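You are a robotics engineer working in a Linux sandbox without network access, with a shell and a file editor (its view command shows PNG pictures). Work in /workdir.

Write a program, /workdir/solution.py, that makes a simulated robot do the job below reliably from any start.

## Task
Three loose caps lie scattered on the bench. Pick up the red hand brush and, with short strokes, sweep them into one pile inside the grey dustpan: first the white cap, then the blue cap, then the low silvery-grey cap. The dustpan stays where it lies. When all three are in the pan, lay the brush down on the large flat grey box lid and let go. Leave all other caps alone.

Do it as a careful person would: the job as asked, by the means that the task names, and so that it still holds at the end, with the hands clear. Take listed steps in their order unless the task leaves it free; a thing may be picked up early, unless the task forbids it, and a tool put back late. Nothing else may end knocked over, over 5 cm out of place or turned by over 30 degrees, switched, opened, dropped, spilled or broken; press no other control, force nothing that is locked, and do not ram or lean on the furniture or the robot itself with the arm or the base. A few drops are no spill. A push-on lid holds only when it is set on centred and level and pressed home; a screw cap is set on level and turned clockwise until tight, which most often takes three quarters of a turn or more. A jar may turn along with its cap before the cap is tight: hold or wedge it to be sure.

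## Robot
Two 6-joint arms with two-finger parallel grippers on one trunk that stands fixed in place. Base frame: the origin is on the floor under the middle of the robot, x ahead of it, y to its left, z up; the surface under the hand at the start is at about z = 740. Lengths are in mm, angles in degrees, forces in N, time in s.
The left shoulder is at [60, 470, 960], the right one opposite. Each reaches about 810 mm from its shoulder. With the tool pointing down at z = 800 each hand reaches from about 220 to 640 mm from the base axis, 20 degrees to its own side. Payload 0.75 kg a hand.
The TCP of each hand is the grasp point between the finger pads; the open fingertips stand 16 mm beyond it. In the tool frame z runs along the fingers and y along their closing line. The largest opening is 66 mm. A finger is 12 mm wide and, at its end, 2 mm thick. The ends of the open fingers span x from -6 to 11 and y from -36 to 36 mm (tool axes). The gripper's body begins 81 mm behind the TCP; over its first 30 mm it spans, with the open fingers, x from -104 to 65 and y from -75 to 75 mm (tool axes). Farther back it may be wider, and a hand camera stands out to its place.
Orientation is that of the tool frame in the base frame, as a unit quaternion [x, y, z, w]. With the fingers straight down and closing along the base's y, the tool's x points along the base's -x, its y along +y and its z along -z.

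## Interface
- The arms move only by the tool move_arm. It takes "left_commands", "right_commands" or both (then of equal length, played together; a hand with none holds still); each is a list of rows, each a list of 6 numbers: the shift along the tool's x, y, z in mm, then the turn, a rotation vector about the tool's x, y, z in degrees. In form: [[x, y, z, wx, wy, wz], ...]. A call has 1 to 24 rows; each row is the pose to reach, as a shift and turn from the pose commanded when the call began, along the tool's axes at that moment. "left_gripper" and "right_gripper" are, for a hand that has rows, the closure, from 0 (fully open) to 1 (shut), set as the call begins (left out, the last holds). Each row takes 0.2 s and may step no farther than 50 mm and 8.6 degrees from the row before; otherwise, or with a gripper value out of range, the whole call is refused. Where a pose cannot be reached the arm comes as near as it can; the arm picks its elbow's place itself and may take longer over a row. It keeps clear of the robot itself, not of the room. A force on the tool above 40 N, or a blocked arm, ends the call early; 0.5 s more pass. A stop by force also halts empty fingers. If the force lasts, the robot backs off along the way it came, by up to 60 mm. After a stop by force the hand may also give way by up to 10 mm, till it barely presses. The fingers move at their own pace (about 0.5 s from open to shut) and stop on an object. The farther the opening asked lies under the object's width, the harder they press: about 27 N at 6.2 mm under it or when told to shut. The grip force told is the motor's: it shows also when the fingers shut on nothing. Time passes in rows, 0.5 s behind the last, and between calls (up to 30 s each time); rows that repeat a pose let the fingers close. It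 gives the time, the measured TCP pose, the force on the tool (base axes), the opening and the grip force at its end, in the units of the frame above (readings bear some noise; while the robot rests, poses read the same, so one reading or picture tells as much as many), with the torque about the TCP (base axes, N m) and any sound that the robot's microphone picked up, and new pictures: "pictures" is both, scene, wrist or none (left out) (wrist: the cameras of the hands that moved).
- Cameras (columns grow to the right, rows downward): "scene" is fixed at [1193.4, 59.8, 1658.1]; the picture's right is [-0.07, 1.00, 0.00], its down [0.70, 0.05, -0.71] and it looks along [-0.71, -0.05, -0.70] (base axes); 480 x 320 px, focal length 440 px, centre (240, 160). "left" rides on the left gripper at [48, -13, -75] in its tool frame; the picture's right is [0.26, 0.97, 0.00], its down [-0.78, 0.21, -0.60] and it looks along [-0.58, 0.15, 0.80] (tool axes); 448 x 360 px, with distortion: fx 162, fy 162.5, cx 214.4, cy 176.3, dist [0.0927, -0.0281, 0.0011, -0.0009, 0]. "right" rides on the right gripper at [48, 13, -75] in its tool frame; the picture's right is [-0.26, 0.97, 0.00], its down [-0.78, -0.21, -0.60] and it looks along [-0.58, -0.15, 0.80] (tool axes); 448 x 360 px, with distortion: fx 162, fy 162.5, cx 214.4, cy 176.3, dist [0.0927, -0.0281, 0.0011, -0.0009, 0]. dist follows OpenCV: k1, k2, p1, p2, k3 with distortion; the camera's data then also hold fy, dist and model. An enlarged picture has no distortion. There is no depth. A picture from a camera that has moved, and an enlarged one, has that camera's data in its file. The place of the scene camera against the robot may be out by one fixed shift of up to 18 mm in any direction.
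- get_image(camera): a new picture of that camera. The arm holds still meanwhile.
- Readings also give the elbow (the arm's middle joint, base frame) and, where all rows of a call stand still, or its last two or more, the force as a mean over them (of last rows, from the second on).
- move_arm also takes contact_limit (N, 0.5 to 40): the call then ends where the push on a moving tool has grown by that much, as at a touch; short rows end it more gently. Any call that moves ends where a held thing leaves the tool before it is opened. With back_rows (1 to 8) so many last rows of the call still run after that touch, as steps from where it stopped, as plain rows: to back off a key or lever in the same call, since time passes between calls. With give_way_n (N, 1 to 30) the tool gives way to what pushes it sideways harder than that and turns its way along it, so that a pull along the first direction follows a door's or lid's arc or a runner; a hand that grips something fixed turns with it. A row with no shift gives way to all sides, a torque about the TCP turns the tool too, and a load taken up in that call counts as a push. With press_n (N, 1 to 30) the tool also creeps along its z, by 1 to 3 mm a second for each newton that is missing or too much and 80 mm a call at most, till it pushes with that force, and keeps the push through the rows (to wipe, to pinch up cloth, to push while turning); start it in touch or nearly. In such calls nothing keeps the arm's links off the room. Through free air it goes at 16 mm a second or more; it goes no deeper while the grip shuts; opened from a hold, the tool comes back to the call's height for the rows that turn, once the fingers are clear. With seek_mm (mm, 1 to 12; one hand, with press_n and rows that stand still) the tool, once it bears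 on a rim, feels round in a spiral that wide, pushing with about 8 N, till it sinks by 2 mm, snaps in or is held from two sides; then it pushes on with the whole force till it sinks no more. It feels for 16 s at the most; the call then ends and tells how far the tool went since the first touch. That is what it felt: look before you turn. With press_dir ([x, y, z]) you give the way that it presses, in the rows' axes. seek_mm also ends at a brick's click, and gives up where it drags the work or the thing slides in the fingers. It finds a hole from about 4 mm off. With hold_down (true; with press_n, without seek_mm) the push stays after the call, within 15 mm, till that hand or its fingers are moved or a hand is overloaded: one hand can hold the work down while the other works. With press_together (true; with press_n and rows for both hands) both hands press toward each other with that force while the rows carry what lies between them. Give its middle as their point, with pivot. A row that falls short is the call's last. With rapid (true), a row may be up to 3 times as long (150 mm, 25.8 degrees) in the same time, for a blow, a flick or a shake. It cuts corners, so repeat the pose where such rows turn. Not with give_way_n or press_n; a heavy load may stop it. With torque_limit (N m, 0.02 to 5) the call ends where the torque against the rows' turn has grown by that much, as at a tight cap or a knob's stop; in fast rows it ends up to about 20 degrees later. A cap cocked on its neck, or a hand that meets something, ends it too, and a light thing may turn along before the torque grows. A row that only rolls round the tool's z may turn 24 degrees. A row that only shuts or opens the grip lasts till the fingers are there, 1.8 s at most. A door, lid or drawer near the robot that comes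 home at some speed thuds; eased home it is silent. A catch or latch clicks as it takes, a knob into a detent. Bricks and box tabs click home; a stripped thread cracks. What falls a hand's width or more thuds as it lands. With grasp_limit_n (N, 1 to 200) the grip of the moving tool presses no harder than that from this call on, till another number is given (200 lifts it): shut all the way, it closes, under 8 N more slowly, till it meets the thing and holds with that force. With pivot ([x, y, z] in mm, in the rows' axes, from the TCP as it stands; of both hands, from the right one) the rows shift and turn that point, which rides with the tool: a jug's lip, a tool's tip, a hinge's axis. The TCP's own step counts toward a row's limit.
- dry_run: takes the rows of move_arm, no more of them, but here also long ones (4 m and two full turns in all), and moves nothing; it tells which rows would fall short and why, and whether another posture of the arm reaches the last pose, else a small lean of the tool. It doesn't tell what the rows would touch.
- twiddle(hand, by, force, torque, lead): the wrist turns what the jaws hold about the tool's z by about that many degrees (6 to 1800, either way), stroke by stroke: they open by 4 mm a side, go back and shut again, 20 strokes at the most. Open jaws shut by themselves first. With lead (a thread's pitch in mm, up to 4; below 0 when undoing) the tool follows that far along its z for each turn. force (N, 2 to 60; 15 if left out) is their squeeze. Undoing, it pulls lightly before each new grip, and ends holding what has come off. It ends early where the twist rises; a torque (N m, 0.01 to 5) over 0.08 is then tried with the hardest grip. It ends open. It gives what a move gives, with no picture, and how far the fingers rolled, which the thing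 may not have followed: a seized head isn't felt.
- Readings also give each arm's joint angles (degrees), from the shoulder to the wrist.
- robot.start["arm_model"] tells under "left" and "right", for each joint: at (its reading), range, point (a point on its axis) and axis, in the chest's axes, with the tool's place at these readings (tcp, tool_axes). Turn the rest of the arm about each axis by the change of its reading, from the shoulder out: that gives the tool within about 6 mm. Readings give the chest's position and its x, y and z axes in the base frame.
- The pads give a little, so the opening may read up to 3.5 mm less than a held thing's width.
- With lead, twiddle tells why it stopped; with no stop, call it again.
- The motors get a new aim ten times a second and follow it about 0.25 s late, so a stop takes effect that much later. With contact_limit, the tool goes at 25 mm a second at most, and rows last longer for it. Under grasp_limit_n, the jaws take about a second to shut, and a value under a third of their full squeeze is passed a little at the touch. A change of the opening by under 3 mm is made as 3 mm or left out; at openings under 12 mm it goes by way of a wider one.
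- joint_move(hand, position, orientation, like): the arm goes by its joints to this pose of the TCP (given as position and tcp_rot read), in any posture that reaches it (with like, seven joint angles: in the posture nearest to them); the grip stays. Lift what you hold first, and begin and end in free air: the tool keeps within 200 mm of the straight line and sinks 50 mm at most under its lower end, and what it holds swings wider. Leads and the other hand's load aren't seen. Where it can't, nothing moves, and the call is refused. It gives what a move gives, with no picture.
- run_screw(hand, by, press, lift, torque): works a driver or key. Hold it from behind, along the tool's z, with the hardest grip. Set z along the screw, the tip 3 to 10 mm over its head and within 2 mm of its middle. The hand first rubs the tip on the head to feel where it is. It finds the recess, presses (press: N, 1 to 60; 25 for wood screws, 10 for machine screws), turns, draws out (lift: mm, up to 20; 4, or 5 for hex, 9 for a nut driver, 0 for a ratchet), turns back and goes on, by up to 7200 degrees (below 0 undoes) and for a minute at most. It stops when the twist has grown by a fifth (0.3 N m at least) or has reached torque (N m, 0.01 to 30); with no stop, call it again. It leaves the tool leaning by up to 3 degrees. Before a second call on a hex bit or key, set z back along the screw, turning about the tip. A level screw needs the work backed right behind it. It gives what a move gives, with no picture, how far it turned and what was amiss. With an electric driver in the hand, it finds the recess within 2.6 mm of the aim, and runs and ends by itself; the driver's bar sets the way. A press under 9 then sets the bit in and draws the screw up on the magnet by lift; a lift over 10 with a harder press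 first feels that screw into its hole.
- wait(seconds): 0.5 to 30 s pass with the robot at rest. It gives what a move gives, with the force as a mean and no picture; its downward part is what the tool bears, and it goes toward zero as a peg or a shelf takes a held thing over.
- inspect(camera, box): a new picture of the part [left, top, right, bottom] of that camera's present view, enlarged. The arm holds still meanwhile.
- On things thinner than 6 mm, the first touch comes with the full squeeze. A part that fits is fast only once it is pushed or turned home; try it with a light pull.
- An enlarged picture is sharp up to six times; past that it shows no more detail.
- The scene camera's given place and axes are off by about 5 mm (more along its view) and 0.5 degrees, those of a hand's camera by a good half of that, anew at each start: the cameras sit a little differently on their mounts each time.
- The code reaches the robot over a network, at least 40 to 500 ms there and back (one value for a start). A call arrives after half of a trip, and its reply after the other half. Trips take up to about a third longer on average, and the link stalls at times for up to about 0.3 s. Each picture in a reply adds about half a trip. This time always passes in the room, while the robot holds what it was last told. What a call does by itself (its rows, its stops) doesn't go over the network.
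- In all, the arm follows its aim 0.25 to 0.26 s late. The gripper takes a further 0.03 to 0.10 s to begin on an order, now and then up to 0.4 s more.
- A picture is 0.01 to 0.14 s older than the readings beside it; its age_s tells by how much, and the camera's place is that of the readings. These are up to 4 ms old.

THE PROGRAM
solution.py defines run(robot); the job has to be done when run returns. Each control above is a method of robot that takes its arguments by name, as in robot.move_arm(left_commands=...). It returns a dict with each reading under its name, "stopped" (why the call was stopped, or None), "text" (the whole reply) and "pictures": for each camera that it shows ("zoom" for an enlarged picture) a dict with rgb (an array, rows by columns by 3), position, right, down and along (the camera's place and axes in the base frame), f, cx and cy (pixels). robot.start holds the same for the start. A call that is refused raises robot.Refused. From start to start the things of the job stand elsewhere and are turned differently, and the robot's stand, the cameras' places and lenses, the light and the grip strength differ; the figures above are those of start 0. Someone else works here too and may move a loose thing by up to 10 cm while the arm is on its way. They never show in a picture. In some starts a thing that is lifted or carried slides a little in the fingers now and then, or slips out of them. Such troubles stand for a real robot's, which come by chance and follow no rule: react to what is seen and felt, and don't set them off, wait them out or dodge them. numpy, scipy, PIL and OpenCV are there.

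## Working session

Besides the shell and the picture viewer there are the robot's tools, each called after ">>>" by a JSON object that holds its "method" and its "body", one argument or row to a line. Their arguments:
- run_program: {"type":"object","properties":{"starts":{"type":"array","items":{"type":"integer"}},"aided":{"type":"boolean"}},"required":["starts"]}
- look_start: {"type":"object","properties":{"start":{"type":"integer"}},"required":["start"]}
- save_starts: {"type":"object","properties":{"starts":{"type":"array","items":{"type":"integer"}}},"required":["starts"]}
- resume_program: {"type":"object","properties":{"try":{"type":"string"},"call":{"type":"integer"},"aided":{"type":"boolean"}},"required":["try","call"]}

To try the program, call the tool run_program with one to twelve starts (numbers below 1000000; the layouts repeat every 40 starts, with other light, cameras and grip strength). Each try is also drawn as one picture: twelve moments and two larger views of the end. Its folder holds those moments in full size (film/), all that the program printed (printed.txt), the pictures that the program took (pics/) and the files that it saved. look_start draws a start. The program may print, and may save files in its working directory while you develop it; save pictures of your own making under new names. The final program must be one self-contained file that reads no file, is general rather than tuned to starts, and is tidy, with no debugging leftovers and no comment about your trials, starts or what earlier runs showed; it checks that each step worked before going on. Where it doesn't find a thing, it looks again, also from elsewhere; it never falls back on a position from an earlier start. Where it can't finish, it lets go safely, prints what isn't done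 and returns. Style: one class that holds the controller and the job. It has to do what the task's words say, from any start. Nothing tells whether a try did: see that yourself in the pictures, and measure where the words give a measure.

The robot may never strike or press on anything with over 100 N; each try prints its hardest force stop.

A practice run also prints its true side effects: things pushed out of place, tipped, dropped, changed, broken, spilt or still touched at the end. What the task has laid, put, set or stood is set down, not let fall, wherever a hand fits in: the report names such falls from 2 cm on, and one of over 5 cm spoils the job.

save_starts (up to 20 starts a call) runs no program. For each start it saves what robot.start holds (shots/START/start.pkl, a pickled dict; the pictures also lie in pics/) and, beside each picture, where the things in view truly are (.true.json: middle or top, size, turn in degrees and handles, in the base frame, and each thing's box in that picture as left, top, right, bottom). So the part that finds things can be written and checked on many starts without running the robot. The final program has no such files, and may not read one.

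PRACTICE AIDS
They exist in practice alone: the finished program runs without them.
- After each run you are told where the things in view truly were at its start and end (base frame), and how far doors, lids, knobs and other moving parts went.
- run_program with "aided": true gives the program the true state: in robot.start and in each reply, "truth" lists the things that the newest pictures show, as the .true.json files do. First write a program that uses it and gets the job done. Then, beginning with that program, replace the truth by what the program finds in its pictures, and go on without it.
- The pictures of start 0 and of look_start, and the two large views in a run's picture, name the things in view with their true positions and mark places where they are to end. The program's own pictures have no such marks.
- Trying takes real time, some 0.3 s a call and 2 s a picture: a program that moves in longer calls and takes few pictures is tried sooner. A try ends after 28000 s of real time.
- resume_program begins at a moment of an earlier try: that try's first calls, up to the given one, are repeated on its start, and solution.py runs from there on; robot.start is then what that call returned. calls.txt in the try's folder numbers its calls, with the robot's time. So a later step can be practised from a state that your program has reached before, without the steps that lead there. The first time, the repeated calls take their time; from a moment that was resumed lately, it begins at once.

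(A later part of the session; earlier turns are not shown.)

```bash
cd /workdir; cat src/b_move.py src/c_see.py
```

```text
class Sweeper:
    """The controller and the job. InterruptedError ends a step that went wrong, RuntimeError the job."""

    def __init__(self, robot):
        self.robot, self.reply = robot, robot.start
        self.state = np.zeros(6 * len(SLOT))
        self.cov = np.zeros((len(self.state),) * 2)
        self.found, self.lens = set(), {}
        self.sent, self.bias = {}, {}  # the pose last commanded, and what each joint has fallen short of it
        for hand in SIDE:
            self.reset(hand, 0, JOINT_SPREAD)
            self.reset(hand + " camera", 0, MOUNT_SPREAD)
            self.rebase(hand)
        self.reset("wobble", 0, WOBBLE_SPREAD)
        self.holder, self.grip = None, None  # the hand with the brush, and its pose in the brush's frame
        self.seats, self.casts = [], []  # how each picture showed the brush in the left hand, and its colour cast
        self.doors = [DOOR_X]  # how far ahead each picture showed the machine's door
        self.pan_age, self.route, self.stroke = 0, None, None
        self.doubts, self.stuck = np.zeros(len(HOLDS)), set()  # each hold's added price; hands that found no stroke
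        self.blind = []  # places from which the brush wasn't made out since it last was
        self.slack = 0  # mm taken off the brush's margins where they leave no way
        self.swept, self.laid = [], False

    # ---------------------------------------------------------------- moving

    def reading(self, hand):
        return frame(self.reply[hand + "_position"], Rotation.from_quat(self.reply[hand + "_tcp_rot"]).as_matrix())

    def opening(self, hand):
        return self.reply[hand + "_gripper_width"]

    def held(self, hand):
        """The hand's grip on the brush, if it has the brush."""
        return self.grip if self.holder == hand else None

    def pose(self, hand):
        """Where the tool truly is."""
        q = inverse(hand, self.reading(hand))
        return forward(hand, q + self.state[SLOT[hand]] + FLEX * gravity(hand, q))

    def rebase(self, hand):
        """At the start and after a stop, the command is the pose that holds the arm where it is."""
        q = inverse(hand, self.reading(hand))
        self.sent[hand], self.bias[hand] = forward(hand, q - 0.75 * SAG * gravity(hand, q)), np.zeros(6)

    def anchor(self, hand):
        """After a row that fell short the command is unknown; a small move by the joints gives a known one."""
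        pose = raised(forward(hand, np.clip(inverse(hand, self.reading(hand)), JOINT_LOW, JOINT_HIGH)), 15)
        try:
            self.reply = self.robot.joint_move(hand=hand, position=pose[:3, 3].tolist(),
                                               orientation=Rotation.from_matrix(pose[:3, :3]).as_quat().tolist(),
                                               like=self.reply[hand + "_joint angles"])
        except self.robot.Refused:
            return
        if self.reply["stopped"]:
            self.rebase(hand)
        else:
            self.sent[hand] = pose

    def play(self, paths, pictures=False, **options):
        """Command these poses, one to a row."""
        count = max(map(len, paths.values()))
        paths = {hand: path + path[-1:] * (count - len(path)) for hand, path in paths.items()}
        for first in range(0, count, 24):
            call = dict(options)
            for hand, path in paths.items():
                start, part = self.sent[hand], path[first:first + 24]
                call[hand + "_commands"] = [[*local(start, pose[:3, 3]).tolist(),
                                             *(turn_between(start, pose) / DEG).tolist()] for pose in part]
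            if pictures and first + 24 >= count:
                call["pictures"] = "wrist"
            self.reply = self.robot.move_arm(**call)
            stopped, short = self.reply["stopped"], "out of reach" in self.reply["text"]
            for hand, path in paths.items():
                self.sent[hand] = path[first:first + 24][-1]
                if stopped or short:
                    self.rebase(hand)
                if short:
                    self.anchor(hand)
            if self.holder and self.opening(self.holder) < 8:
                self.note_fall()
                raise InterruptedError("the brush left the hand")
            if stopped or short:
                raise InterruptedError(stopped or "a pose was out of reach")

    def move(self, paths, touching=False, **options):
        """Take the tools through these true poses, leading each joint by its sag and friction."""
        mm, degrees = (149, 25) if options.get("rapid") else (49, 8.5)
        rows, ends = {}, {}
        for hand, path in paths.items():
            q, bias = inverse(hand, self.reading(hand)), self.bias[hand]
            load = gravity(hand, q)
            band = FRICTION + FRICTION_BY_LOAD * abs(load)
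            pull = np.clip((inverse(hand, self.sent[hand]) + SAG * load + bias - q) / band, -1, 1)
            rows[hand] = [self.sent[hand]]
            for pose in path:
                aim = np.clip(inverse(hand, pose), JOINT_LOW - 2 * DEG, JOINT_HIGH + 2 * DEG)
                load = gravity(hand, aim)
                aim -= self.state[SLOT[hand]] + FLEX * load
                pull = np.clip(pull + (aim - q) / (0.08 * DEG), -1, 1)
                if len(rows[hand]) == 1:
                    tensed = forward(hand, q - SAG * gravity(hand, q) - bias + 0.9 * pull * band)
                    rows[hand] += straight(rows[hand][-1], tensed, mm, degrees)
                led = np.clip(aim - SAG * load - bias + pull * (FRICTION + FRICTION_BY_LOAD * abs(load)), *JOINT_STOPS)
                spare = STALL_LOAD - shoulder_load(hand, pose, self.held(hand))
                slowed = 1 if options.get("rapid") else (q[1] - aim[1]) / DEG / max(0.8, 2.6 * spare)
                rows[hand] += straight(rows[hand][-1], forward(hand, led), mm, degrees, slowed)
                q = aim
            ends[hand] = q, abs(pull) > 0.99
        self.play({hand: poses[1:] for hand, poses in rows.items()}, **options)
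        for hand, (aim, sliding) in ends.items():
            miss = inverse(hand, self.reading(hand)) - aim
            if not touching and abs(miss).max() < 2.5 * DEG:
                self.bias[hand] = np.clip(self.bias[hand] + 0.5 * sliding * np.clip(miss, -0.01, 0.01), -0.02, 0.02)

    def relax(self, hand):
        """Take the strain out of the arm, so that it stays where it is when the fingers let go."""
        q = inverse(hand, self.reading(hand))
        self.play({hand: straight(self.sent[hand], forward(hand, q - SAG * gravity(hand, q)), 12, 3)}, pictures=True)

    def set_grip(self, hand, opening, force=200, pictures=False):
        closure = {hand + "_gripper": float(1 - opening / 66)}
        self.play({hand: [self.sent[hand]] * 3}, pictures, grasp_limit_n=force, **closure)

    def aloft(self, hand, pose):
        """The pose, raised so far that hand and brush pass over everything on the bench."""
        points = np.array([(0, 36, 16), (0, -36, 16), (65, 0, -70), (30, 75, -81), (30, -75, -81)], float)
        if self.holder == hand:
            pitch, slide = np.maximum(self.seat(), 0) if self.grip is GRIP["left"] else (0, 0)
            grip = raised(tipped(self.grip, -pitch), slide)
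            points = np.vstack([points, local(grip, body_points(grip, 0)[:, :3])])
        return lifted(hand, pose, max(0, TRANSIT - apply(pose, points)[:, 2].min()))

    def descent(self, hand, pose):
        """Poses from high over a pose down to it, the last steps short."""
        top = self.aloft(hand, pose)[2, 3] - pose[2, 3]
        return [lifted(hand, pose, z) for z in (130, 100, 70, 44, 24, 10) if z < top] + [pose]

    def flight(self, hand, target):
        """Poses that lead straight up, and then over to high above the target."""
        start, end = self.pose(hand), self.aloft(hand, target)
        most = MOST_LOAD + 0.1 if norm(wrist(hand, start)) < ELBOW_REACH + 10 else STALL_LOAD - 0.1
        heavy = self.holder == hand and shoulder_load(hand, start, self.grip) > most
        rise = min(75, self.aloft(hand, start)[2, 3] - start[2, 3] - 25)
        first = unloading(hand, start, rise) if heavy else []
        start = first[-1] if first else start
        top = self.aloft(hand, start)
        rise, near, far = top[2, 3] - start[2, 3], wrist(hand, end), wrist(hand, top)
        if norm(wrist(hand, start)) > EASY_REACH and norm(near) < norm(far) + 3:
            top = with_wrist(hand, top, max(norm(near) - 3, EASY_REACH), max(near[2], far[2]))
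            lift = draw_in(hand, start, top)
        elif rise > 15:
            lift = [lifted(hand, start, by) for by in np.linspace(0, rise, int(rise / 36) + 2)[1:]] + [top]
        else:
            lift = []
        path = lift + [self.aloft(hand, pose) for pose in swing(hand, top, end)]
        return first + [shifted(pose, [min(0, self.door_gap(pose, self.held(hand)) - 28), 0, 0]) for pose in path]

    def door_gap(self, pose, grip):
        """How far a hand in this pose, with the brush if a grip is given, stays from the machine's door."""
        ends = [(0, 0, 16)] if grip is None else local(grip, [(146, 0, 64), (140, 0, 0), (-146, 0, 64)])
        return np.median(self.doors) - apply(pose, ends)[:, 0].max()

    def fly(self, hand, target, **options):
        """Fly to high above the target, once the other hand is out of the way."""
        self.rest("left" if hand == "right" else "right")
        self.move({hand: self.flight(hand, target)}, **options)

    def rest(self, hand):
        target = tool([330, 540 * SIDE[hand], 1100], 20 * DEG * SIDE[hand], 0)
        if norm(self.pose(hand)[:3, 3] - target[:3, 3]) > 60:
            self.move({hand: self.flight(hand, target)})

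    # ---------------------------------------------------------------- the map

    def known(self, name):
        return name in self.found

    def pose_of(self, name):
        return place(self.state[SLOT[name]])

    def spot_of(self, name):
        return self.state[SLOT[name]][:3].copy()

    def reset(self, name, value, spread):
        """Set an entry of the state anew, independent of all that was learnt."""
        slot = SLOT[name]
        self.state[slot] = value
        self.cov[slot, :], self.cov[:, slot] = 0, 0
        self.cov[slot, slot] = np.diag(np.square(spread))

    def loosen(self, name, spread):
        self.cov[SLOT[name], SLOT[name]] += np.diag(np.square(spread))

    def guess(self, name, value):
        """Put a thing on the map at a rough place."""
        height, tilt = (3, 1.5 * DEG) if name == "brush" else (0.5, 0)
        self.reset(name, value, [60, 60, height, 0 if name in CAPS else 0.3, tilt, 0])

    def view_of(self, hand):
        """The newest picture of a hand's camera, prepared for measuring."""
        picture = self.reply["pictures"][hand]
        colour = np.log(cv2.GaussianBlur(picture["rgb"].astype(np.float32), (0, 0), 0.7) + 15)
        gain = np.interp(colour[..., 0], (GLARE - 0.05, GLARE + 0.02), (1.67, 3.6))  # blown out, red looks pale
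        red = np.clip(gain * (colour[..., 0] - colour[..., 1:].max(-1) - 0.1), 0, 1).astype(np.float32)
        joints = inverse(hand, self.reading(hand))
        camera = frame(picture["position"], np.column_stack([picture[k] for k in ("right", "down", "along")]))
        lens = Record(focal=np.array([picture["f"], picture.get("fy", picture["f"])]),
                      centre=np.array([picture["cx"], picture["cy"]]) - 0.5, dist=picture.get("dist", np.zeros(5)),
                      mount=np.linalg.inv(forward(hand, joints)) @ camera,
                      free={held: free_mask(hand, held, red.shape, picture["cx"]) for held in (False, True)})
        self.lens[hand] = lens
        return Record(hand=hand, lens=lens, joints=joints + FLEX * gravity(hand, joints), colour=colour, red=red,
                      grey=colour.mean(-1), free=lens.free[self.holder == hand])

    @staticmethod
    def camera(view, state):
        """Where the camera truly was, by this state."""
        joints = view.joints + state[SLOT[view.hand]] + state[SLOT["wobble"]]
        return forward(view.hand, joints) @ view.lens.mount @ place(state[SLOT[view.hand + " camera"]])

    def plan_view(self, view, image, points):
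        """A picture's values at a grid of points, and where they are in free view."""
        pixels = project(view.lens, self.camera(view, self.state), points)
        return sample(image, pixels), sample(view.free, pixels)

    def solve(self, view, name, points, pixels, normals, sigma, start):
        """Fit the state so that a thing's points lie on these pixels, along the normals.

        Returns the state, its covariance, the misses in pixels and how surprising the fit is.
        """
        def misses(state):
            seen = project(view.lens, self.camera(view, state), apply(place(state[SLOT[name]]), points))
            return ((seen - pixels) * normals).sum(-1)

        active = [i for key in (view.hand, view.hand + " camera", "wobble", name)
                  for i in range(SLOT[key].start, SLOT[key].stop) if self.cov[i, i] > 0]
        state, slope = start, np.zeros((len(points), len(start)))
        for step in range(6):
            miss = misses(state)
            if step % 3 == 0:
                for i in active:
                    slope[:, i] = (misses(state + 1e-4 * (np.arange(len(state)) == i)) - miss) / 1e-4
            noise = sigma ** 2 * (1 + (miss / (3.0 if step < 2 else 1.0)) ** 2 * (name not in CAPS))
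            spread = slope @ self.cov @ slope.T
            total = spread + np.diag(noise)
            pull = np.linalg.solve(total, slope @ (state - self.state) - miss)
            state = self.state + self.cov @ slope.T @ pull
        shared = slope @ self.cov
        return state, self.cov - shared.T @ np.linalg.solve(total, shared), misses(state), pull @ spread @ pull

    def accept(self, name, state, cov):
        self.state, self.cov = state, (cov + cov.T) / 2
        self.reset("wobble", 0, WOBBLE_SPREAD)
        self.found.add(name)

    # ---------------------------------------------------------------- things with straight edges

    def match(self, view, name, value, span, turns, most):
        """The best places of a thing's outline within span of value, as states with their scores."""
        step, pose = 4.0, place(value)
        eye = self.camera(view, self.state)[:3, 3]
        near = len(turns) < 30
        outlines = []
        for turn in turns:
            pose = place(value + [0, 0, 0, turn, 0, 0])
            points, _, dark = edge_samples(name, local(pose, eye if near else value[:3] + [0, 0, 600]))
            if name == "pan" and not near:
                points, dark = points[points[:, 0] <= PAN_LIP], dark[points[:, 0] <= PAN_LIP]
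            outlines.append((apply(pose, points), dark @ pose[:3, :3].T))
        level = outlines[0][0][:, 2].mean()
        if near:
            outlines = [(eye + (p - eye) * (level - eye[2]) / (p[:, 2:] - eye[2]), d) for p, d in outlines]
        every = np.concatenate([p[:, :2] for p, _ in outlines])
        low, count = every.min(0) - span, (2 * np.asarray(span) / step).astype(int) + 1
        image, free = self.plan_view(view, view.red if name == "brush" else view.grey,
                                     grid(low, every.max(0) + span + 3 * step, step, level))
        gx, gy = np.gradient(cv2.GaussianBlur(image, (0, 0), 1.0))
        scale = free / (np.hypot(gx, gy) + (0.008 if name == "lid" else 0.025))
        gx, gy, toll = gx * scale, gy * scale, np.float32(0.3) * free
        scores = np.zeros((len(turns), *count), np.float32)
        for score, (points, dark) in zip(scores, outlines):
            fields = {}
            for (i, j), (dx, dy) in zip(np.rint((points[:, :2] - span - low) / step).astype(int), dark[:, :2].tolist()):
                if (dx, dy) not in fields:
                    fields[dx, dy] = -(gx * dx + gy * dy) / max(np.hypot(dx, dy), 0.1) - toll
                score += fields[dx, dy][i:i + count[0], j:j + count[1]]
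        shifts = (np.moveaxis(np.indices(count), 0, -1) * step - span)
        if near:
            scores -= 1.5 * np.log1p((norm(shifts) / 10) ** 2 + (np.array(turns)[:, None, None] / (4 * DEG)) ** 2)
        best = scores.max(0)
        return [(value + [*shifts[i, j], 0, turns[scores[:, i, j].argmax()], 0, 0], best[i, j])
                for i, j in peaks(best, -np.inf, 5, most)]

    def snap(self, view, name, state, span):
        """For each visible edge point of a thing, the nearby edge in the picture."""
        camera, pose = self.camera(view, state), place(state[SLOT[name]])
        points, along, dark = edge_samples(name, local(pose, camera[:3, 3]))
        pixels, ahead, aside = (project(view.lens, camera, apply(pose, points + by)) for by in (0, along, dark))
        normals = (ahead - pixels)[:, ::-1] * [1, -1] / np.maximum(norm(ahead - pixels), 1e-9)[:, None]
        normals *= np.sign(((aside - pixels) * normals).sum(-1))[:, None]
        offsets = np.arange(-span - 1, span + 1.1, 0.25)
        profile = sample(view.red if name == "brush" else view.grey,
                         pixels[:, None] + offsets[:, None] * normals[:, None])
        drop, offsets = profile[:, :-8] - profile[:, 8:], offsets[4:-4]
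        best = (drop * np.exp(-0.5 * (offsets / span) ** 2)).argmax(1)
        visible = (sample(view.free, pixels[None])[0] > 0) & (norm(apply(pose, points) - camera[:3, 3]) < 800)
        least = {"brush": 0.2, "lid": 0.025}.get(name, 0.07)
        good = visible & (drop[np.arange(len(best)), best] > least) & (abs(offsets[best]) < span)
        if name == "lid":  # it is about as light as the bench round it, so glare hides its edges
            beside = project(view.lens, camera, apply(pose, points + np.array([-15, 45])[:, None, None] * dark))
            good &= np.subtract(*sample(view.grey, beside)) < 0.35
            visible &= good | (profile.min(1) < GLARE - 0.03)
        return points[good], (pixels + offsets[best, None] * normals)[good], normals[good], visible.sum()

    def fit(self, view, name, value):
        """Pull a thing's outline from value onto the picture's edges; the map stays as it is."""
        state = self.state.copy()
        state[SLOT[name]] = value
        for span in (14, 7, 3, 2) if name == "brush" else (5, 3, 2):
            points, pixels, normals, visible = self.snap(view, name, state, span)
            if len(points) < 10:
                return Record(score=-np.inf, sure=False, visible=visible)
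            state, cov, miss, surprise = self.solve(view, name, points, pixels, normals, 1.5, state)
        hits = int((abs(miss) < 1).sum())
        return Record(state=state, cov=cov, surprise=surprise, visible=visible, score=hits - 0.7 * (visible - hits),
                      sure=hits >= max(14, 0.55 * visible))

    def try_anew(self, view, name, value):
        """Like fit, but as if the thing had never been seen."""
        kept = self.state.copy(), self.cov.copy()
        self.guess(name, value)
        result = self.fit(view, name, value)
        self.state, self.cov = kept
        return result

    def track(self, view, name):
        """Update a known thing from a view: True if seen, False if missing, None if out of view."""
        value = self.state[SLOT[name]].copy()
        expected = self.snap(view, name, self.state, 2)[3]
        if expected < 14:
            return None
        span, turns = (40, 2) if name == "bench" else (110, 7)
        turns, results = np.arange(-turns, turns + 1) * 3 * DEG, []
        for moved, _ in self.match(view, name, value, (span, span), turns, 2 if name == "pan" else 1):
            result = self.fit(view, name, moved)
            if name != "bench" and (not result.sure or result.surprise > 25):
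                result = self.try_anew(view, name, moved)
                result.sure &= result.score > 18
                result.score -= 8  # a thing more likely stays where it is
            results.append(result)
        result = max(results, key=lambda result: (result.sure, result.score))
        if not result.sure or result.surprise > 25:
            return False if expected > 25 else None
        self.accept(name, result.state, result.cov)
        return True

    def search(self, views, name, middle, span, turns, z=BENCH, pitch=0.0, roll=0.0):
        """Look for a thing anywhere in a region of these views and put it on the map."""
        rough = [(score, view, value) for view in views
                 for value, score in self.match(view, name, np.array([*middle, z, 0, pitch, roll]), span, turns, 2)]
        results = []
        for _, view, value in sorted(rough, key=lambda found: -found[0])[:4]:
            starts = [value]
            if name == "pan":
                starts.append(value + [*(PAN_LIP * way(value[3])), np.pi, 0, 0])
            for start in starts:
                (start, _), = self.match(view, name, start, (24, 24), np.arange(-2, 3) * 2 * DEG, 1)
                results.append((self.try_anew(view, name, start), view))
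        best, first = max(results, key=lambda found: found[0].score)
        if not best.sure or best.score < 15:
            return False
        self.accept(name, best.state, best.cov)
        for view in views:
            if view is not first:
                self.track(view, name)
        return True

    def search_brush(self, views, middle, span, z=BENCH):
        """Search for the brush in each way that it can rest and point; keep what all views bear out best."""
        before, outcomes = (self.state, self.cov), []
        for (height, pitch, roll), turns in product(RESTS, np.split(ALL_ROUND, 2)):
            self.state, self.cov = (part.copy() for part in before)
            if self.search(views, "brush", middle, span, turns, z + height, pitch, roll):
                support = [self.brush_support(view) for view in views]
                outcomes.append((sum(support) + 5 * (roll == 0), self.state, self.cov))
        _, self.state, self.cov = max(outcomes, key=lambda outcome: outcome[0], default=(0, *before))
        return bool(outcomes)

    def brush_support(self, view):
        """How well a view agrees with the map's brush: in its outline, and in where the yellow bristles are."""
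        points, _, _, visible = self.snap(view, "brush", self.state, 2)
        brush, support = self.pose_of("brush"), 1.7 * len(points) - 0.7 * visible
        eye = local(brush, self.camera(view, self.state)[:3, 3])
        if visible > 20 and eye[2] < abs(eye[1]):
            colour, free = self.plan_view(view, view.colour, apply(brush, grid((10, -8), (110, 9), 4, 22)))
            yellow = colour[..., 1] - colour[..., 2] - np.median(view.colour[:110, :, 1] - view.colour[:110, :, 2])
            support += 15 * free.mean() * np.sign(np.median(yellow) - 0.13)
        return support

    # ---------------------------------------------------------------- caps

    def rings(self, view, low, high):
        """What looks like a cap in a region: its rim's middle, and how blue and how white it is."""
        def response(z):
            return ring_response(*self.plan_view(view, view.colour, grid(low, high, 2.0, z)), 2.0)

        low, high = low - CAP_RADIUS, high + CAP_RADIUS
        foot = cv2.dilate(response(BENCH + 2), np.ones((5, 5)))
        scores = {height: 0.6 * response(BENCH + height + 1) + 0.4 * foot for height in set(CAPS.values())}
        circle = np.array([way(a) for a in np.arange(0, 360, 15) * DEG])
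        camera, found = self.camera(view, self.state), []
        eye = camera[:3, 3]
        for i, j in peaks(np.maximum(*scores.values()), 0.43, 18, 6):
            around = np.s_[max(i - 4, 0):i + 5, max(j - 4, 0):j + 5]
            rims, fits = {}, {}
            for height, score in scores.items():
                fits[height] = score[around].max()
                weight = np.maximum(score[around] - 0.8 * fits[height], 1e-9)
                cells = grid(low, high, 2.0, BENCH + height + 1)[around]
                rims[height] = (cells * weight[..., None]).sum((0, 1)) / weight.sum()
            rim = rims[max(fits, key=fits.get)]
            colour, free = self.plan_view(view, view.colour, rim + np.array([12, 20, 25, 55])[:, None, None] * circle)
            cut_off = min(*(rim[:2] - low), *(high - rim[:2])) < CAP_RADIUS + 6
            if cut_off or free[2].mean() < 0.8 or norm(rim - eye) > 700 or self.edge_room(rim) < 0:
                continue
            around = np.percentile(colour[3], 65, axis=0)
            tint = np.median(colour[:2], (0, 1)) - around
            blue, light = tint[2] - tint[0], np.percentile(colour[:3].mean(-1), 20) - around.mean()
            stain = blue < -0.2 and light < -0.1 and max(fits.values()) < 0.52
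            if not stain:
                pixels = {height: project(view.lens, camera, rims[height]) for height in rims}
                found.append(Record(view=view, spot=rim, rims=rims, pixels=pixels, score=max(fits.values()),
                                    blue=blue, light=light))
        return found
```

```bash
cd /workdir; cat src/d_look.py src/e_plan.py
```

```text
    def see_cap(self, name, ring):
        """Update a cap from a ring that was taken for it."""
        view, height = ring.view, CAPS[name] + 1
        rim = ring.rims[CAPS[name]]
        value = np.array([*rim[:2], BENCH, 0, 0, 0])
        if not self.known(name) or norm(rim[:2] - self.spot_of(name)[:2]) > 9:
            self.guess(name, value)
        start = self.state.copy()
        start[SLOT[name]] = value
        pixel = ring.pixels[CAPS[name]]
        state, cov, _, _ = self.solve(view, name, np.array([(0, 0, height)] * 2), pixel, np.eye(2), 1.2, start)
        self.accept(name, state, cov)

    def track_caps(self, view, middle, lost):
        """Update the caps that a view shows round a place, and give their names; a lost cap may be anywhere."""
        rings = self.rings(view, middle[:2] - 170, middle[:2] + 170)

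        def merit(name, ring):
            if ring is None:
                return 0.0
            if (ring.blue > 0.35) != (name == "blue"):
                return -np.inf
            spread = 8 + min(12, np.sqrt(self.cov[SLOT[name], SLOT[name]][0, 0]))
            looks = {"white": 8 * min(0, ring.light - 0.05), "grey": -4 * max(0, ring.light - 0.1), "blue": 2}[name]
            strayed = np.log1p((norm((ring.spot - self.spot_of(name))[:2]) / spread) ** 2)
            if self.stroke and self.stroke.name == name:  # the brush may have left it behind
                track = np.linspace(self.stroke.start, self.spot_of(name), 9)
                strayed = min(strayed, 0.8 + np.log1p((norm((ring.spot - track)[:, :2]).min() / spread) ** 2))
            return 16 * (ring.score - 0.36) + looks - (min(strayed, 2.2) if name == lost else strayed)

        best = max(permutations(rings + [None] * len(CAPS), len(CAPS)), key=lambda pick: sum(map(merit, CAPS, pick)))
        seen = [(name, ring) for name, ring in zip(CAPS, best) if ring]
        for name, ring in seen:
            self.see_cap(name, ring)
        return [name for name, _ in seen]

    def search_caps(self, views):
        """Find the caps anywhere in these views and tell them apart by their colour."""
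        groups = []
        rings = [ring for view in views for ring in self.rings(view, np.array([150, -350]), np.array([820, 560]))]
        for ring in sorted(rings, key=lambda ring: -ring.score):
            near = [group for group in groups if norm((group[0].spot - ring.spot)[:2]) < 32]
            if near:
                near[0].append(ring)
            elif ring.score > 0.52:
                groups.append([ring])
        groups.sort(key=lambda group: -sum(ring.score - 0.4 for ring in group))
        blue = [group for group in groups if group[0].blue > 0.35]
        pale = [group for group in groups if group[0].blue <= 0.35][:2]
        pale.sort(key=lambda group: -min(ring.light for ring in group))
        if not blue or len(pale) < 2:
            return False
        white, grey = (min(ring.light for ring in group) for group in pale)
        if white < grey + 0.08:
            return False
        for name, group in zip(CAPS, (pale[0], blue[0], pale[1])):
            for ring in reversed(group):
                self.see_cap(name, ring)
        return True

    # ---------------------------------------------------------------- looking

    def survey(self):
        """Find everything, from more and more places till all is found."""
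        views = []
        for stations in SURVEY:
            for station in stations:
                targets = {hand: tool(at, heading * DEG, tilt * DEG)
                           for hand, (at, heading, tilt) in zip(SIDE, (station[:3], station[3:]))}
                self.move({hand: self.flight(hand, target) for hand, target in targets.items()}, pictures=True)
                views += [self.view_of(hand) for hand in SIDE]
            left, right = views[0::2], views[1::2]
            if not self.known("pan"):
                self.search(left[-len(stations):], "pan", (520, 300), (300, 320), ALL_ROUND)
            if not self.known("bench"):
                self.search(left, "bench", (210, 500), (80, 220), np.arange(-3, 4) * 2 * DEG)
            if not self.known("lid"):
                self.search(right, "lid", (560, -300), (220, 300), np.arange(0, 180, 3) * DEG)
                for view, name in product(views, ("lid", "bench")):
                    if self.known(name) and (view.hand == "left") == (name == "lid"):
                        self.track(view, name)
            if not self.known("brush"):
                self.search_brush(right, (360, -280), (240, 340))
            if self.known("bench") and not self.known("white"):
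                self.search_caps(views)
            missing = [name for name in (*EDGES, *CAPS) if not self.known(name)]
            if not missing:
                return
        raise RuntimeError("not found: " + ", ".join(missing))

    def viewpoint(self, hand, wanted, welcome, tried):
        """A pose from which the hand's camera sees the wanted points, and if it can the welcome ones."""
        holding, lens, land = self.holder == hand, self.lens[hand], self.terrain(CAPS)
        if holding:
            tilts, heights, aims = (40, 26), (0, 60), ((-0.62, -0.66), (-0.85, -0.58), (-0.5, -0.5), (-0.9, -0.8))
        else:
            tilts, heights, aims = (0, 18, 36), (110, 190), ((0.1, -0.55), (0.5, -0.5), (-0.2, -0.7), (0.05, -0.3))
        points, middle = np.vstack([wanted, welcome]), wanted.mean(0)
        now, options = inverse(hand, self.pose(hand)), []
        for heading, tilt, height in product(np.arange(0, 360, 15) * DEG, tilts, heights):
            upright = tool(shoulder(hand) * [1, 1, 0] + [250, 0, 0], heading, tilt * DEG)
            upright = raised(upright, self.aloft(hand, upright)[2, 3] + height)
            for x, y in aims:
                camera = upright @ lens.mount
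                ray = camera[:3, :3] @ [x * SIDE[hand], y, 1]
                pose = shifted(upright, middle - camera[:3, 3] - ray * (middle[2] - camera[2, 3]) / ray[2])
                if not reachable(hand, pose, self.held(hand)) or self.door_gap(pose, self.held(hand)) < 28:
                    continue
                camera = pose @ lens.mount
                eye = camera[:3, 3]
                seen = sample(lens.free[holding], project(lens, camera, points)[None])[0] > 0
                sight = points + (eye - points) * (np.linspace(3, 50, 30)[:, None, None] / (eye[2] - points[:, 2:]))
                seen &= (land.height[cells_at(sight)] < sight[..., 2] - BENCH).all(0)
                score = 10 * seen[:len(wanted)].mean() + 2.5 * seen[len(wanted):].sum() / max(len(welcome), 1)
                score -= 0.8 * abs(inverse(hand, pose) - now).max() + norm(eye - middle) / 250
                score -= 0.15 * max(0, 35 - np.arctan2(eye[2] - middle[2], norm((eye - middle)[:2])) / DEG)
                options.append((score - sum(4 * np.exp(-(norm(eye - other) / 110) ** 2) for other in tried), pose))
        return max(options, key=lambda option: option[0])[1] if options else None

    def look(self, hand, wanted, welcome=np.zeros((0, 3)), tried=None):
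        """Take a picture of some points, and update the pan, the lid and the bench from it."""
        if self.holder == "left" and self.seat()[1] > MOST_SLIDE:
            self.put_aside()
        pose = self.viewpoint(hand, wanted, welcome, tried or [])
        if pose is None:
            return None
        self.fly(hand, pose, pictures=True)
        view = self.view_of(hand)
        if tried is not None:
            tried.append((pose @ view.lens.mount)[:3, 3])
        self.loosen(hand, WOBBLE_SPREAD / 2)
        self.loosen("pan", [1.5, 1.5, 0, 0.3 * DEG, 0, 0])
        bare = self.without_caps(view)
        view.seen = {name: self.track(bare, name) for name in ("pan", "bench", "lid")}
        self.pan_age = {True: 0, None: self.pan_age + 1, False: np.inf}[view.seen["pan"]]
        self.note_seat(view)
        self.note_door(view)
        return view

    def note_door(self, view):
        """Measure how far ahead the machine stands, if the view looks down on the lower edge of its yellow door."""
        camera = self.camera(view, self.state)
        edge = grid((DOOR_X - 40, camera[1, 3] - 400), (DOOR_X + 160, camera[1, 3] + 400), 4, DOOR_Z)
        above, below = (sample(view.colour, project(view.lens, camera, edge + [0, 0, z])) for z in (4, -4))
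        fitting = (above[..., 1] - above[..., 2] > 0.5) & (below[..., 0] - below[..., 1] < 0.2)
        votes = (fitting * np.maximum(0, np.exp(above[..., 1]) - np.exp(below[..., 1]))).sum(1)
        if votes.max() > 4000 and camera[2, 3] - DOOR_Z > (DOOR_X - camera[0, 3]) / 3:
            self.doors.append(edge[votes > 0.8 * votes.max(), 0, 0].mean())

    def without_caps(self, view):
        """The view, with the places where the map has caps left out."""
        camera, free = self.camera(view, self.state), view.free.copy()
        for name, height in CAPS.items():
            outline = [(CAP_RADIUS + 5) * way(a) + [0, 0, z] for a in ALL_ROUND[::6] for z in (0, height + 5)]
            pixels = project(view.lens, camera, self.spot_of(name) + outline)
            if local(camera, self.spot_of(name))[2] > 60:
                cv2.fillConvexPoly(free, cv2.convexHull(pixels.astype(np.int32)), 0)
        return Record(**{**vars(view), "free": free})

    def note_seat(self, view):
        """Measure how the brush sits in the left hand, by where its head ends and how wide its handle shows."""
        if not self.holder == view.hand == "left":
            return
        lens, camera, middle = view.lens, GRIP["left"] @ view.lens.mount, np.array([GRIP_ALONG, 0, HANDLE_HEIGHT])
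        slopes = np.arange(24, -40, -0.25) * DEG
        ends = middle + [[rot_y(slope) @ [HEAD_ARM, side, -0.5] for slope in slopes] for side in range(-12, 13, 4)]
        self.casts.append(np.median((view.colour - view.grey[..., None])[(view.free > 0) & (view.red < 0.1)], 0))
        colour = sample(view.colour, project(lens, camera, ends)) - np.median(self.casts, 0)
        red, green, blue = np.moveaxis(colour, -1, 0)
        pink = np.median(red - green - 0.11 * np.maximum(0, green - blue), 0)
        slope = slopes[np.clip(pink - 0.12, -0.1, 0.03).cumsum().argmax()]
        pixels = grid((170, 1), (440, 170), 3, 0)[..., :2].reshape(-1, 2)
        rays = cv2.undistortPoints(((pixels - lens.centre) / lens.focal)[:, None], np.eye(3), np.array(lens.dist))[:, 0]
        rays = np.column_stack([rays, np.ones(len(rays))]) @ camera[:3, :3].T
        votes = np.where(sample(view.red, pixels[None])[0] > 0.25, 1, -0.6)

        def agreement(seat):
            axis, offset = rot_y(slope - seat[0] / HEAD_ARM)[:, 0], middle + [0, seat[1], -seat[0]] - camera[:3, 3]
            across = np.cross(axis, rays)
            ahead = np.cross(across, axis) @ offset > 0
            return (ahead & (abs(across @ offset) < HANDLE_RADIUS * norm(across))) @ votes

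        slide, _ = max(product(range(-12, 27), (-3, -1.5, 0, 1.5, 3)), key=agreement)
        self.seats.append((slope, slide + 3.5))  # the handle's corners make it look that much nearer

    def seat(self):
        """The pitch of the brush in the left hand and how far it has slid down; in doubt, its tip is taken as low."""
        slope, slide = np.maximum(np.median(self.seats[-3:], 0), self.seats[-1])
        return slope - slide / HEAD_ARM, slide

    def lip_points(self):
        return apply(self.pose_of("pan"), list(product((0, PAN_LIP), np.linspace(-118, 118, 7), [8])))

    def find_pan(self, hand):
        views, tried = [], []
        for _ in range(4):
            view = self.look(hand, self.lip_points(), tried=tried)
            if view is None:
                break
            views.append(view)
            if view.seen["pan"]:
                return
        if not views or not self.search(views, "pan", self.spot_of("pan")[:2], (160, 160), ALL_ROUND):
            raise RuntimeError("the dustpan isn't to be seen")
        self.pan_age = 0

    def find_cap(self, name):
        """Look at a cap: where it should be, where it was, then round that place, then all over the bench."""
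        last, tried = self.spot_of(name), []
        spots = [last] * 2 + [self.stroke.start if self.stroke else last] * 2
        spots += [last + 100 * way(a * DEG) for a in range(0, 360, 72)]
        spots += sorted(grid((270, -150), (760, 560), 160, BENCH).reshape(-1, 3), key=lambda spot: norm(spot - last))
        ring = np.array([r * way(a * DEG) + [0, 0, z] for r, z in ((29, 10), (48, 26)) for a in range(0, 360, 45)])
        for count in range(len(spots)):
            spot = spots[count]
            near = norm(spot - self.spot_of("pan")) < 260
            view = self.look("left", spot + ring, self.lip_points()[:None if near else 0], tried)
            if view is not None and name in self.track_caps(view, spot, name if count else None):
                if not count or norm(self.spot_of(name) - spot) < 40:
                    return
                spots.insert(count + 1, self.spot_of(name))
        raise RuntimeError(f"the {name} cap isn't to be seen")

    def brush_points(self):
        return apply(self.pose_of("brush"), list(product(np.linspace(-160, 160, 9), (-30, 30), [HANDLE_HEIGHT])))

    def over_lid(self, points):
        return (abs(local(self.pose_of("lid"), points)[..., :2]) < LID_HALF).all(-1)

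    def find_brush(self):
        """Look at the brush from two places or more, with the nearer hand, and find out how it lies."""
        last, views, tried = self.spot_of("brush"), [], []
        points, z = self.brush_points(), BENCH + LID_HEIGHT * self.over_lid(apply(self.pose_of("brush"), BRUSH_MIDDLE))
        for shift in [np.zeros(3)] * 3 + [170 * way(a * DEG) for a in range(0, 360, 60)]:
            view = self.look("left" if (last + shift)[1] > -30 else "right", points + shift, tried=tried)
            views += [view] if view is not None else []
            if len(views) > 1 and self.search_brush(views[-3:], (last + shift)[:2], (170, 170), z):
                return
        self.found.discard("brush")
        self.survey()

    def check_brush(self, hand):
        """Whether the hand sees the brush, its butt too, from close by where the map has it; the map is refined."""
        before = self.spot_of("brush")
        self.loosen("brush", [4, 4, 1, 1 * DEG, 0, 0])
        for _ in range(3):
            view = self.look(hand, self.brush_points(), tried=self.blind)
            if view is None or not self.track(view, "brush") or norm(self.spot_of("brush") - before) > 25:
                return False
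            if (self.snap(view, "brush", self.state, 2)[0][:, 0] < -128).sum() > 2:
                break
        self.blind = []
        return True

    # ---------------------------------------------------------------- planning

    def terrain(self, without=()):
        """The heights of the things on the bench, cell by cell, and the room round them at each level."""
        height = np.zeros(CELLS, np.uint8)

        def paint(image, pose, x0, x1, y0, y1, value):
            corners = apply(pose, [(x0, y0, 0), (x1, y0, 0), (x1, y1, 0), (x0, y1, 0)])[:, :2]
            cv2.fillConvexPoly(image, np.rint((corners - CORNER)[:, ::-1] / CELL * 16).astype(np.int32), value, shift=4)

        pan, caps = self.pose_of("pan"), np.zeros(CELLS, np.uint8)
        paint(height, self.pose_of("lid"), -LID_HALF[0], LID_HALF[0], -LID_HALF[1], LID_HALF[1], int(LID_HEIGHT))
        for depth, side in product(range(0, 170, 7), (1, -1)):
            paint(height, pan, depth, PAN_DEPTH, 119.5 * side, 121.5 * side, int(8 + 0.27 * depth))
        paint(height, pan, PAN_DEPTH - 3, PAN_DEPTH, -PAN_HALF, PAN_HALF, 51)
        paint(height, pan, PAN_DEPTH, PAN_LENGTH, -12, 12, 64)
        for name in CAPS.keys() - set(without):
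            middle = np.rint((self.spot_of(name)[:2] - CORNER)[::-1] / CELL).astype(int).tolist()
            for image in [height] + [caps] * (name in self.swept):
                cv2.circle(image, middle, int(CAP_RADIUS / CELL), 26 if image is height else 1, -1)

        def room(blocked):
            return CELL * (np.minimum(cv2.distanceTransform(np.uint8(~blocked), cv2.DIST_L2, 5).ravel(), 400) - 0.5)

        floor = np.zeros(CELLS, np.uint8)
        paint(floor, pan, 0, PAN_DEPTH, -PAN_HALF, PAN_HALF, 1)
        return Record(height=height.ravel(), room=np.array([room(height > level) for level in LEVELS]),
                      outside=room((height > 0) | (floor > 0)), inside=room((height > 0) & (caps == 0)))

    def edge_room(self, points):
        """How far points lie within the bench's edges."""
        at = local(self.pose_of("bench"), points)
        return np.minimum(np.minimum(at[..., 0], BENCH_DEPTH - at[..., 0]), -at[..., 1])

    def brush_room(self, land, spots, direction, height, hand="left"):
        """For each hold and each place of the cap: how much room the brush has; negative out of reach."""
        grip, cells = GRIP[hand], cells_at(spots)
        body = body_points(grip, WIDTH[hand])
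        x, y = spots[:, :2].T.astype(np.float32)
        rooms = []
        for hold in HOLDS:
            brush = brush_at_cap(direction, hold, height)
            points, pose = apply(brush, body[:, :3]), brush @ grip
            levels, high = level_at(points[:, 2]), points[:, 2] > BENCH + 25
            door = np.float32(self.door_gap(pose, grip)) - x
            room = np.minimum(x + np.float32((points[:, 0] - body[:, 3])[high].min() - PLATFORM_X - 4), 3 * (door - 24))
            for level, offset, radius in zip(levels.tolist(), cell_offsets(points).tolist(), body[:, 3].tolist()):
                if level < len(LEVELS) - 1:
                    np.minimum(room, land.room[level].take(cells + offset, mode="clip") - radius, out=room)
            (wx, wy, wz), (zx, zy, zz) = wrist(hand, pose).tolist(), pose[:3, 2].tolist()
            radius = np.maximum(np.hypot(x + wx, y + wy), 1)
            ex, ey = (x + wx) / radius, (y + wy) / radius
            slant = np.minimum(np.hypot(radius, wz) / 604, 1)
            droop = np.arccos(slant) - np.arctan2(wz, radius)
            bend = -(ex * zx + ey * zy) * np.sin(droop) - zz * np.cos(droop)
            room = np.minimum(room, 2 * np.minimum(float(np.sqrt(REACH ** 2 - wz ** 2)) - radius,
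                                                   x + float(platform_gap(pose[:3, 3] - 55 * pose[:3, 2]))))
            outward = ex * float(np.cos(direction)) + ey * float(np.sin(direction)) > -0.3
            by_elbow = (outward & (door > 52)) * np.minimum(0.5 * (ELBOW_REACH + 4 - np.hypot(radius, wz)), 8)
            room = np.minimum(room, np.maximum(100 * (MOST_LOAD - shoulder_load(hand, pose, grip, x, y)), by_elbow))
            hx, hy = brush[:2, 0].tolist()
            easy = (bend > 0.22) & (radius > LEAST_RADIUS + 5) & (ex * hx + ey * hy > -0.85)
            rooms.append(np.where(easy & (hand == "left" or hold[3] == 0), room + self.slack, -1))
        return np.array(rooms)

    def cap_room(self, land, spots, turn):
        """How much room a cap has at these places when it moves at this angle to the way into the pan."""
        deep = local(self.pose_of("pan"), spots)[..., 0] > PAN_LIP + 20
        room = np.where(deep | (abs(turn) < 50 * DEG), land.inside[cells_at(spots)], land.outside[cells_at(spots)])
        room = np.minimum(room - CAP_RADIUS, self.edge_room(spots) - 8)
        for name in self.swept:
            room = np.where(norm(spots - self.spot_of(name)) < 2 * CAP_RADIUS - 14, -1, room)
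        return room

    @staticmethod
    def price(brush_room, cap_room, start, end, turn):
        """The price of strokes from start to end (in the pan's frame), for each hold."""
        side, along, pitch, roll = HOLDS.T[..., None]
        length = norm(end - start)
        mouth = (abs(end[:, 1]) < PAN_HALF) & (end[:, 0] < PAN_DEPTH) & (abs(turn) < 50 * DEG)
        mounts = mouth & (start[:, 0] < OVER_LIP) & (end[:, 0] > -38)
        mounting = np.where(end[:, 0] < -12, np.inf, 1 + (start[:, 0] < -55) + 6 * turn ** 2)
        awkward = 0.9 * roll ** 2 + 0.15 * (along < 50) + 0.35 * (along > 100) + 1.2 * (pitch - 3 * DEG)
        awkward += 0.7 * (pitch == 5.5 * DEG) + (along == DIPPED) * (4 + abs(side) * np.where(pitch < 20 * DEG, 3, 0.7))
        unfit = 14 * roll ** 2 + 1.5 * (along < 50) + 8 * (pitch - 3 * DEG) + 1e3 * (along == DIPPED)
        travel = 1 + length / 200 + 0.4 * (length / 140) ** 2 + crowding(cap_room) + np.where(mounts, mounting, 0)
        return np.float32(awkward) + crowding(brush_room) + np.float32(unfit) * mounts + np.float32(travel)

    def pile_price(self, spots):
        """The price of leaving the next cap at these places: low where it adds well to the pile."""
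        depth, side, _ = np.moveaxis(local(self.pose_of("pan"), spots), -1, 0)
        inside = (depth > PAN_LIP + CAP_RADIUS) & (depth < PAN_DEPTH - CAP_RADIUS) & (abs(side) < PAN_HALF - CAP_RADIUS)
        if not self.swept:
            return np.where(inside, (depth - 145) ** 2 / 350 + side ** 2 / 700, np.inf)
        apart = np.array([np.maximum(0, norm(spots - self.spot_of(name)) - 2 * CAP_RADIUS) for name in self.swept])
        price = apart.min(0) ** 2 / 90 + apart.max(0) ** 2 / 300 + np.maximum(0, 90 - depth) ** 2 / 120
        if len(self.swept) == 1:
            price += np.maximum(0, 125 - depth) ** 2 / 900
        return np.where(inside, price, np.inf)

    def chart(self, name, land):
        """The price of the cheapest way to the pile from every place, on a 10 mm grid in the pan's frame."""
        pan = self.pose_of("pan")
        nodes = grid((-950, -950), (951, 951), 10, 0)
        world = apply(pan, nodes) * [1, 1, 0] + [0, 0, BENCH]
        used = (self.cap_room(land, world, 0) > 0) & (world[..., 1] > -300) & (norm(world - shoulder("left")) < 960)
        rows, columns = np.nonzero(used)
        number = np.full(used.shape, len(rows))
        number[used] = np.arange(len(rows))
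        nodes, spots, costs, targets = nodes[used], world[used], [], []
        steps = [(a, b) for a, b in product(range(-4, 5), repeat=2) if sorted((abs(a), abs(b))) in
                 ([0, 1], [1, 4], [1, 2], [1, 1])]
        for a, b in steps:
            turn, step = np.arctan2(b, a), 10 * np.array([a, b, 0])
            direction = self.state[SLOT["pan"]][3] + turn
            brush = np.pad(self.brush_room(land, spots, direction, CAPS[name]), ((0, 0), (0, 1)))
            cap = np.append(self.cap_room(land, spots, turn), 0)
            run_up = self.brush_room(land, spots - RUN_UP * way(direction), direction, CAPS[name])
            run = np.minimum(brush[:, :-1], run_up)
            run[DRAGS], path = brush[DRAGS, :-1], np.inf
            for count in range(1, int((LONGEST + 5) / norm(step)) + 1):
                target = number[np.clip(rows + count * a, 0, 190), np.clip(columns + count * b, 0, 190)]
                run, path = np.minimum(run, brush[:, target]), np.minimum(path, cap[target])
                if count * norm(step) > 19:
                    costs.append(self.price(run, path, nodes, nodes + count * step, turn).min(0))
                    targets.append(target)
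        costs, targets = np.array(costs), np.array(targets)
        values = np.full(used.shape, 1e3, np.float32)
        values[used] = np.minimum(self.pile_price(spots), 1e3)
        for _ in range(60):
            risky = values + 0.1 * np.minimum(cv2.dilate(values, np.ones((3, 3))) - values, 20)
            better = np.minimum(values[used], (costs + np.append(risky[used], np.inf)[targets]).min(0))
            if (values[used] - better).max() < 1e-3:
                break
            values[used] = better
        return Record(name=name, values=risky, pan=pan, things=self.landmarks(name))

    def landmarks(self, name):
        others = [self.spot_of(other) for other in (*CAPS, "lid") if other != name]
        pan = apply(self.pose_of("pan"), [(0, 120, 0), (0, -120, 0), (PAN_LENGTH, 0, 0)])
        return np.vstack([others, pan, (np.median(self.doors), 0, 0)])

    def next_stroke(self, name):
        """The best next stroke for a cap, or None if none is of use."""
        hand, land, cap, pan = self.holder, self.terrain([name]), self.spot_of(name), self.pose_of("pan")
        if not self.route or self.route.name != name or norm(self.route.things - self.landmarks(name)).max() > 10:
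            self.route = self.chart(name, land)
        lengths = np.arange(0, LONGEST + 1, 5)
        start, options = np.repeat(local(pan, cap)[None], len(lengths), 0), []
        for turn in np.arange(-23, 25) * 7.5 * DEG:
            direction = self.state[SLOT["pan"]][3] + turn
            ends = cap + lengths[:, None] * way(direction)
            gap = (-CAP_RADIUS - start[0, 0]) / max(np.cos(turn), 0.1)
            inward = abs(turn) < 50 * DEG and start[0, 0] < OVER_LIP
            flicks = inward and gap < LIP_GAP + 10 and abs(start[0, 1]) < PAN_HALF
            run_ups = np.array([max(RUN_UP, -FLICK_FROM - gap) if flicks else RUN_UP, RUN_UP])
            spots = np.vstack([cap - run_ups[:, None] * way(direction), ends])
            room = self.brush_room(land, spots, direction, CAPS[name], hand)
            room[DRAGS, :2] = room[DRAGS, 2:3]
            run = np.minimum.accumulate(room[:, 1:], 1)[:, 1:]
            path = self.cap_room(land, ends, turn)
            path = np.minimum.accumulate(np.where((lengths < 20) & (path > path[0] - 0.5), np.maximum(path, 12), path))
            after = np.minimum(self.value_at(ends), self.pile_price(ends))
            if hand == "right":
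                after = np.minimum(after, 200) + np.maximum(0, from_shoulder("left", ends) - EASY_SWEEP + 30) / 5
            price = self.price(run, path, start, local(pan, ends), turn) + after + 1.5 * flicks * (room[:, :1] < 8)
            price += self.doubts[:, None]
            price[:, lengths < 15] = np.inf
            for h, k in zip(*np.unravel_index(np.argsort(price, None)[:4], price.shape)):
                options.append(Record(price=price[h, k], direction=direction, hold=HOLDS[h], length=lengths[k], gap=gap,
                                      run_up=0 if DRAGS[h] else run_ups[int(room[h, 0] < 8)], start=cap, drags=DRAGS[h],
                                      mounts=inward and gap < lengths[k] and self.in_pan(ends[k], OVER_LIP), name=name))
        for stroke in sorted(options, key=lambda option: option.price):
            if stroke.price >= min(self.pile_price(cap) - 0.5, 500):
                break
            ends = [self.stroke_pose(name, stroke, at) for at in (-stroke.run_up, stroke.length)]
            if all(reachable(hand, tipped(pose, slack), self.grip, np.inf) for pose in ends for slack in (0, 3 * DEG)):
                return stroke
        return None

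    def learn(self, stroke, cap):
        """Make the place that a stroke began at as dear as it proved to be, and doubt a hold that missed the cap."""
        nodes = apply(self.route.pan, grid((-950, -950), (951, 951), 10, 0))
        near = norm((nodes - stroke.start)[..., :2]) < 11
        if self.holder == "left":
            self.route.values[near] = np.maximum(self.route.values[near], stroke.price)
        missed = norm(cap - stroke.start) < min(0.4 * stroke.length, 12) and not stroke.mounts
        missed |= stroke.mounts and stroke.gap < LIP_GAP + 10 and not self.in_pan(cap, OVER_LIP)
        alike = (HOLDS[:, 2:] == stroke.hold[2:]).sum(1) + (HOLDS[:, 1] == stroke.hold[1])
        self.doubts = self.doubts + alike ** 2 / 6 if missed else self.doubts / 2

    def value_at(self, spots):
        """The chart's price at these places; a dead end next door counts as dear, not as endless."""
        at = local(self.route.pan, spots)[:, 1::-1] / 10 + 95
        corners = np.floor(at).astype(int)[:, None] + np.array(list(product((0, 1), repeat=2)))
        values = self.route.values[corners[..., 1].clip(0, 190), corners[..., 0].clip(0, 190)]
        weights = np.prod(1 - abs(at[:, None] - corners), -1)
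        return (np.minimum(values, values.min(1, keepdims=True) + 25) * weights).sum(1)

    def in_pan(self, spot, least):
        depth, side, _ = local(self.pose_of("pan"), spot)
        return bool(least < depth < PAN_DEPTH and abs(side) < PAN_HALF)

    def free_spot(self, grips, near, margin=20):
        """A pose in which the brush stands clear on the bench and can be held by each (hand, grip).

        Its bristles keep the margin from the bench's edges.
        """
        land, options = self.terrain(), []
        spots = grid((260, -260), (700, 560), 20, BENCH).reshape(-1, 3)
        body = np.vstack([body_points(grip, 66) for _, grip in grips])
        for heading in np.arange(0, 360, 15) * DEG:
            points = spots[:, None] + body[:, :3] @ rot_z(heading).T
            levels = level_at(points[0, :, 2])
            room = np.where(levels == 0, land.outside[cells_at(points)], land.room[levels, cells_at(points)])
            room = (np.minimum(room, points[..., 0] - PLATFORM_X) - body[:, 3]).min(1)
            edge = self.edge_room(points[:, levels == 0]).min(1)
            room = np.minimum(room, edge - margin)
            price = 2 * crowding(room - 10) + np.maximum(0, 70 - room) / 30 + np.maximum(0, 100 - edge) / 25
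            price += np.maximum(0, PLATFORM_X + 165 - points[:, levels == 0, 0].min(1)) / 50  # room to topple
            price += norm(spots - near[:3, 3]) / 250 + abs(wrap(heading - np.arctan2(near[1, 0], near[0, 0]))) / 2
            options += [(p, frame(spot, rot_z(heading))) for p, spot in zip(price, spots) if np.isfinite(p)]
        for _, pose in sorted(options, key=lambda option: option[0]):
            if all(reachable(hand, shifted(pose @ held, 12 * way(a * DEG)), grip) for hand, grip in grips
                   for held in (grip, eased(hand, grip)) for a in range(0, 360, 90)):
                return pose
        return None
```

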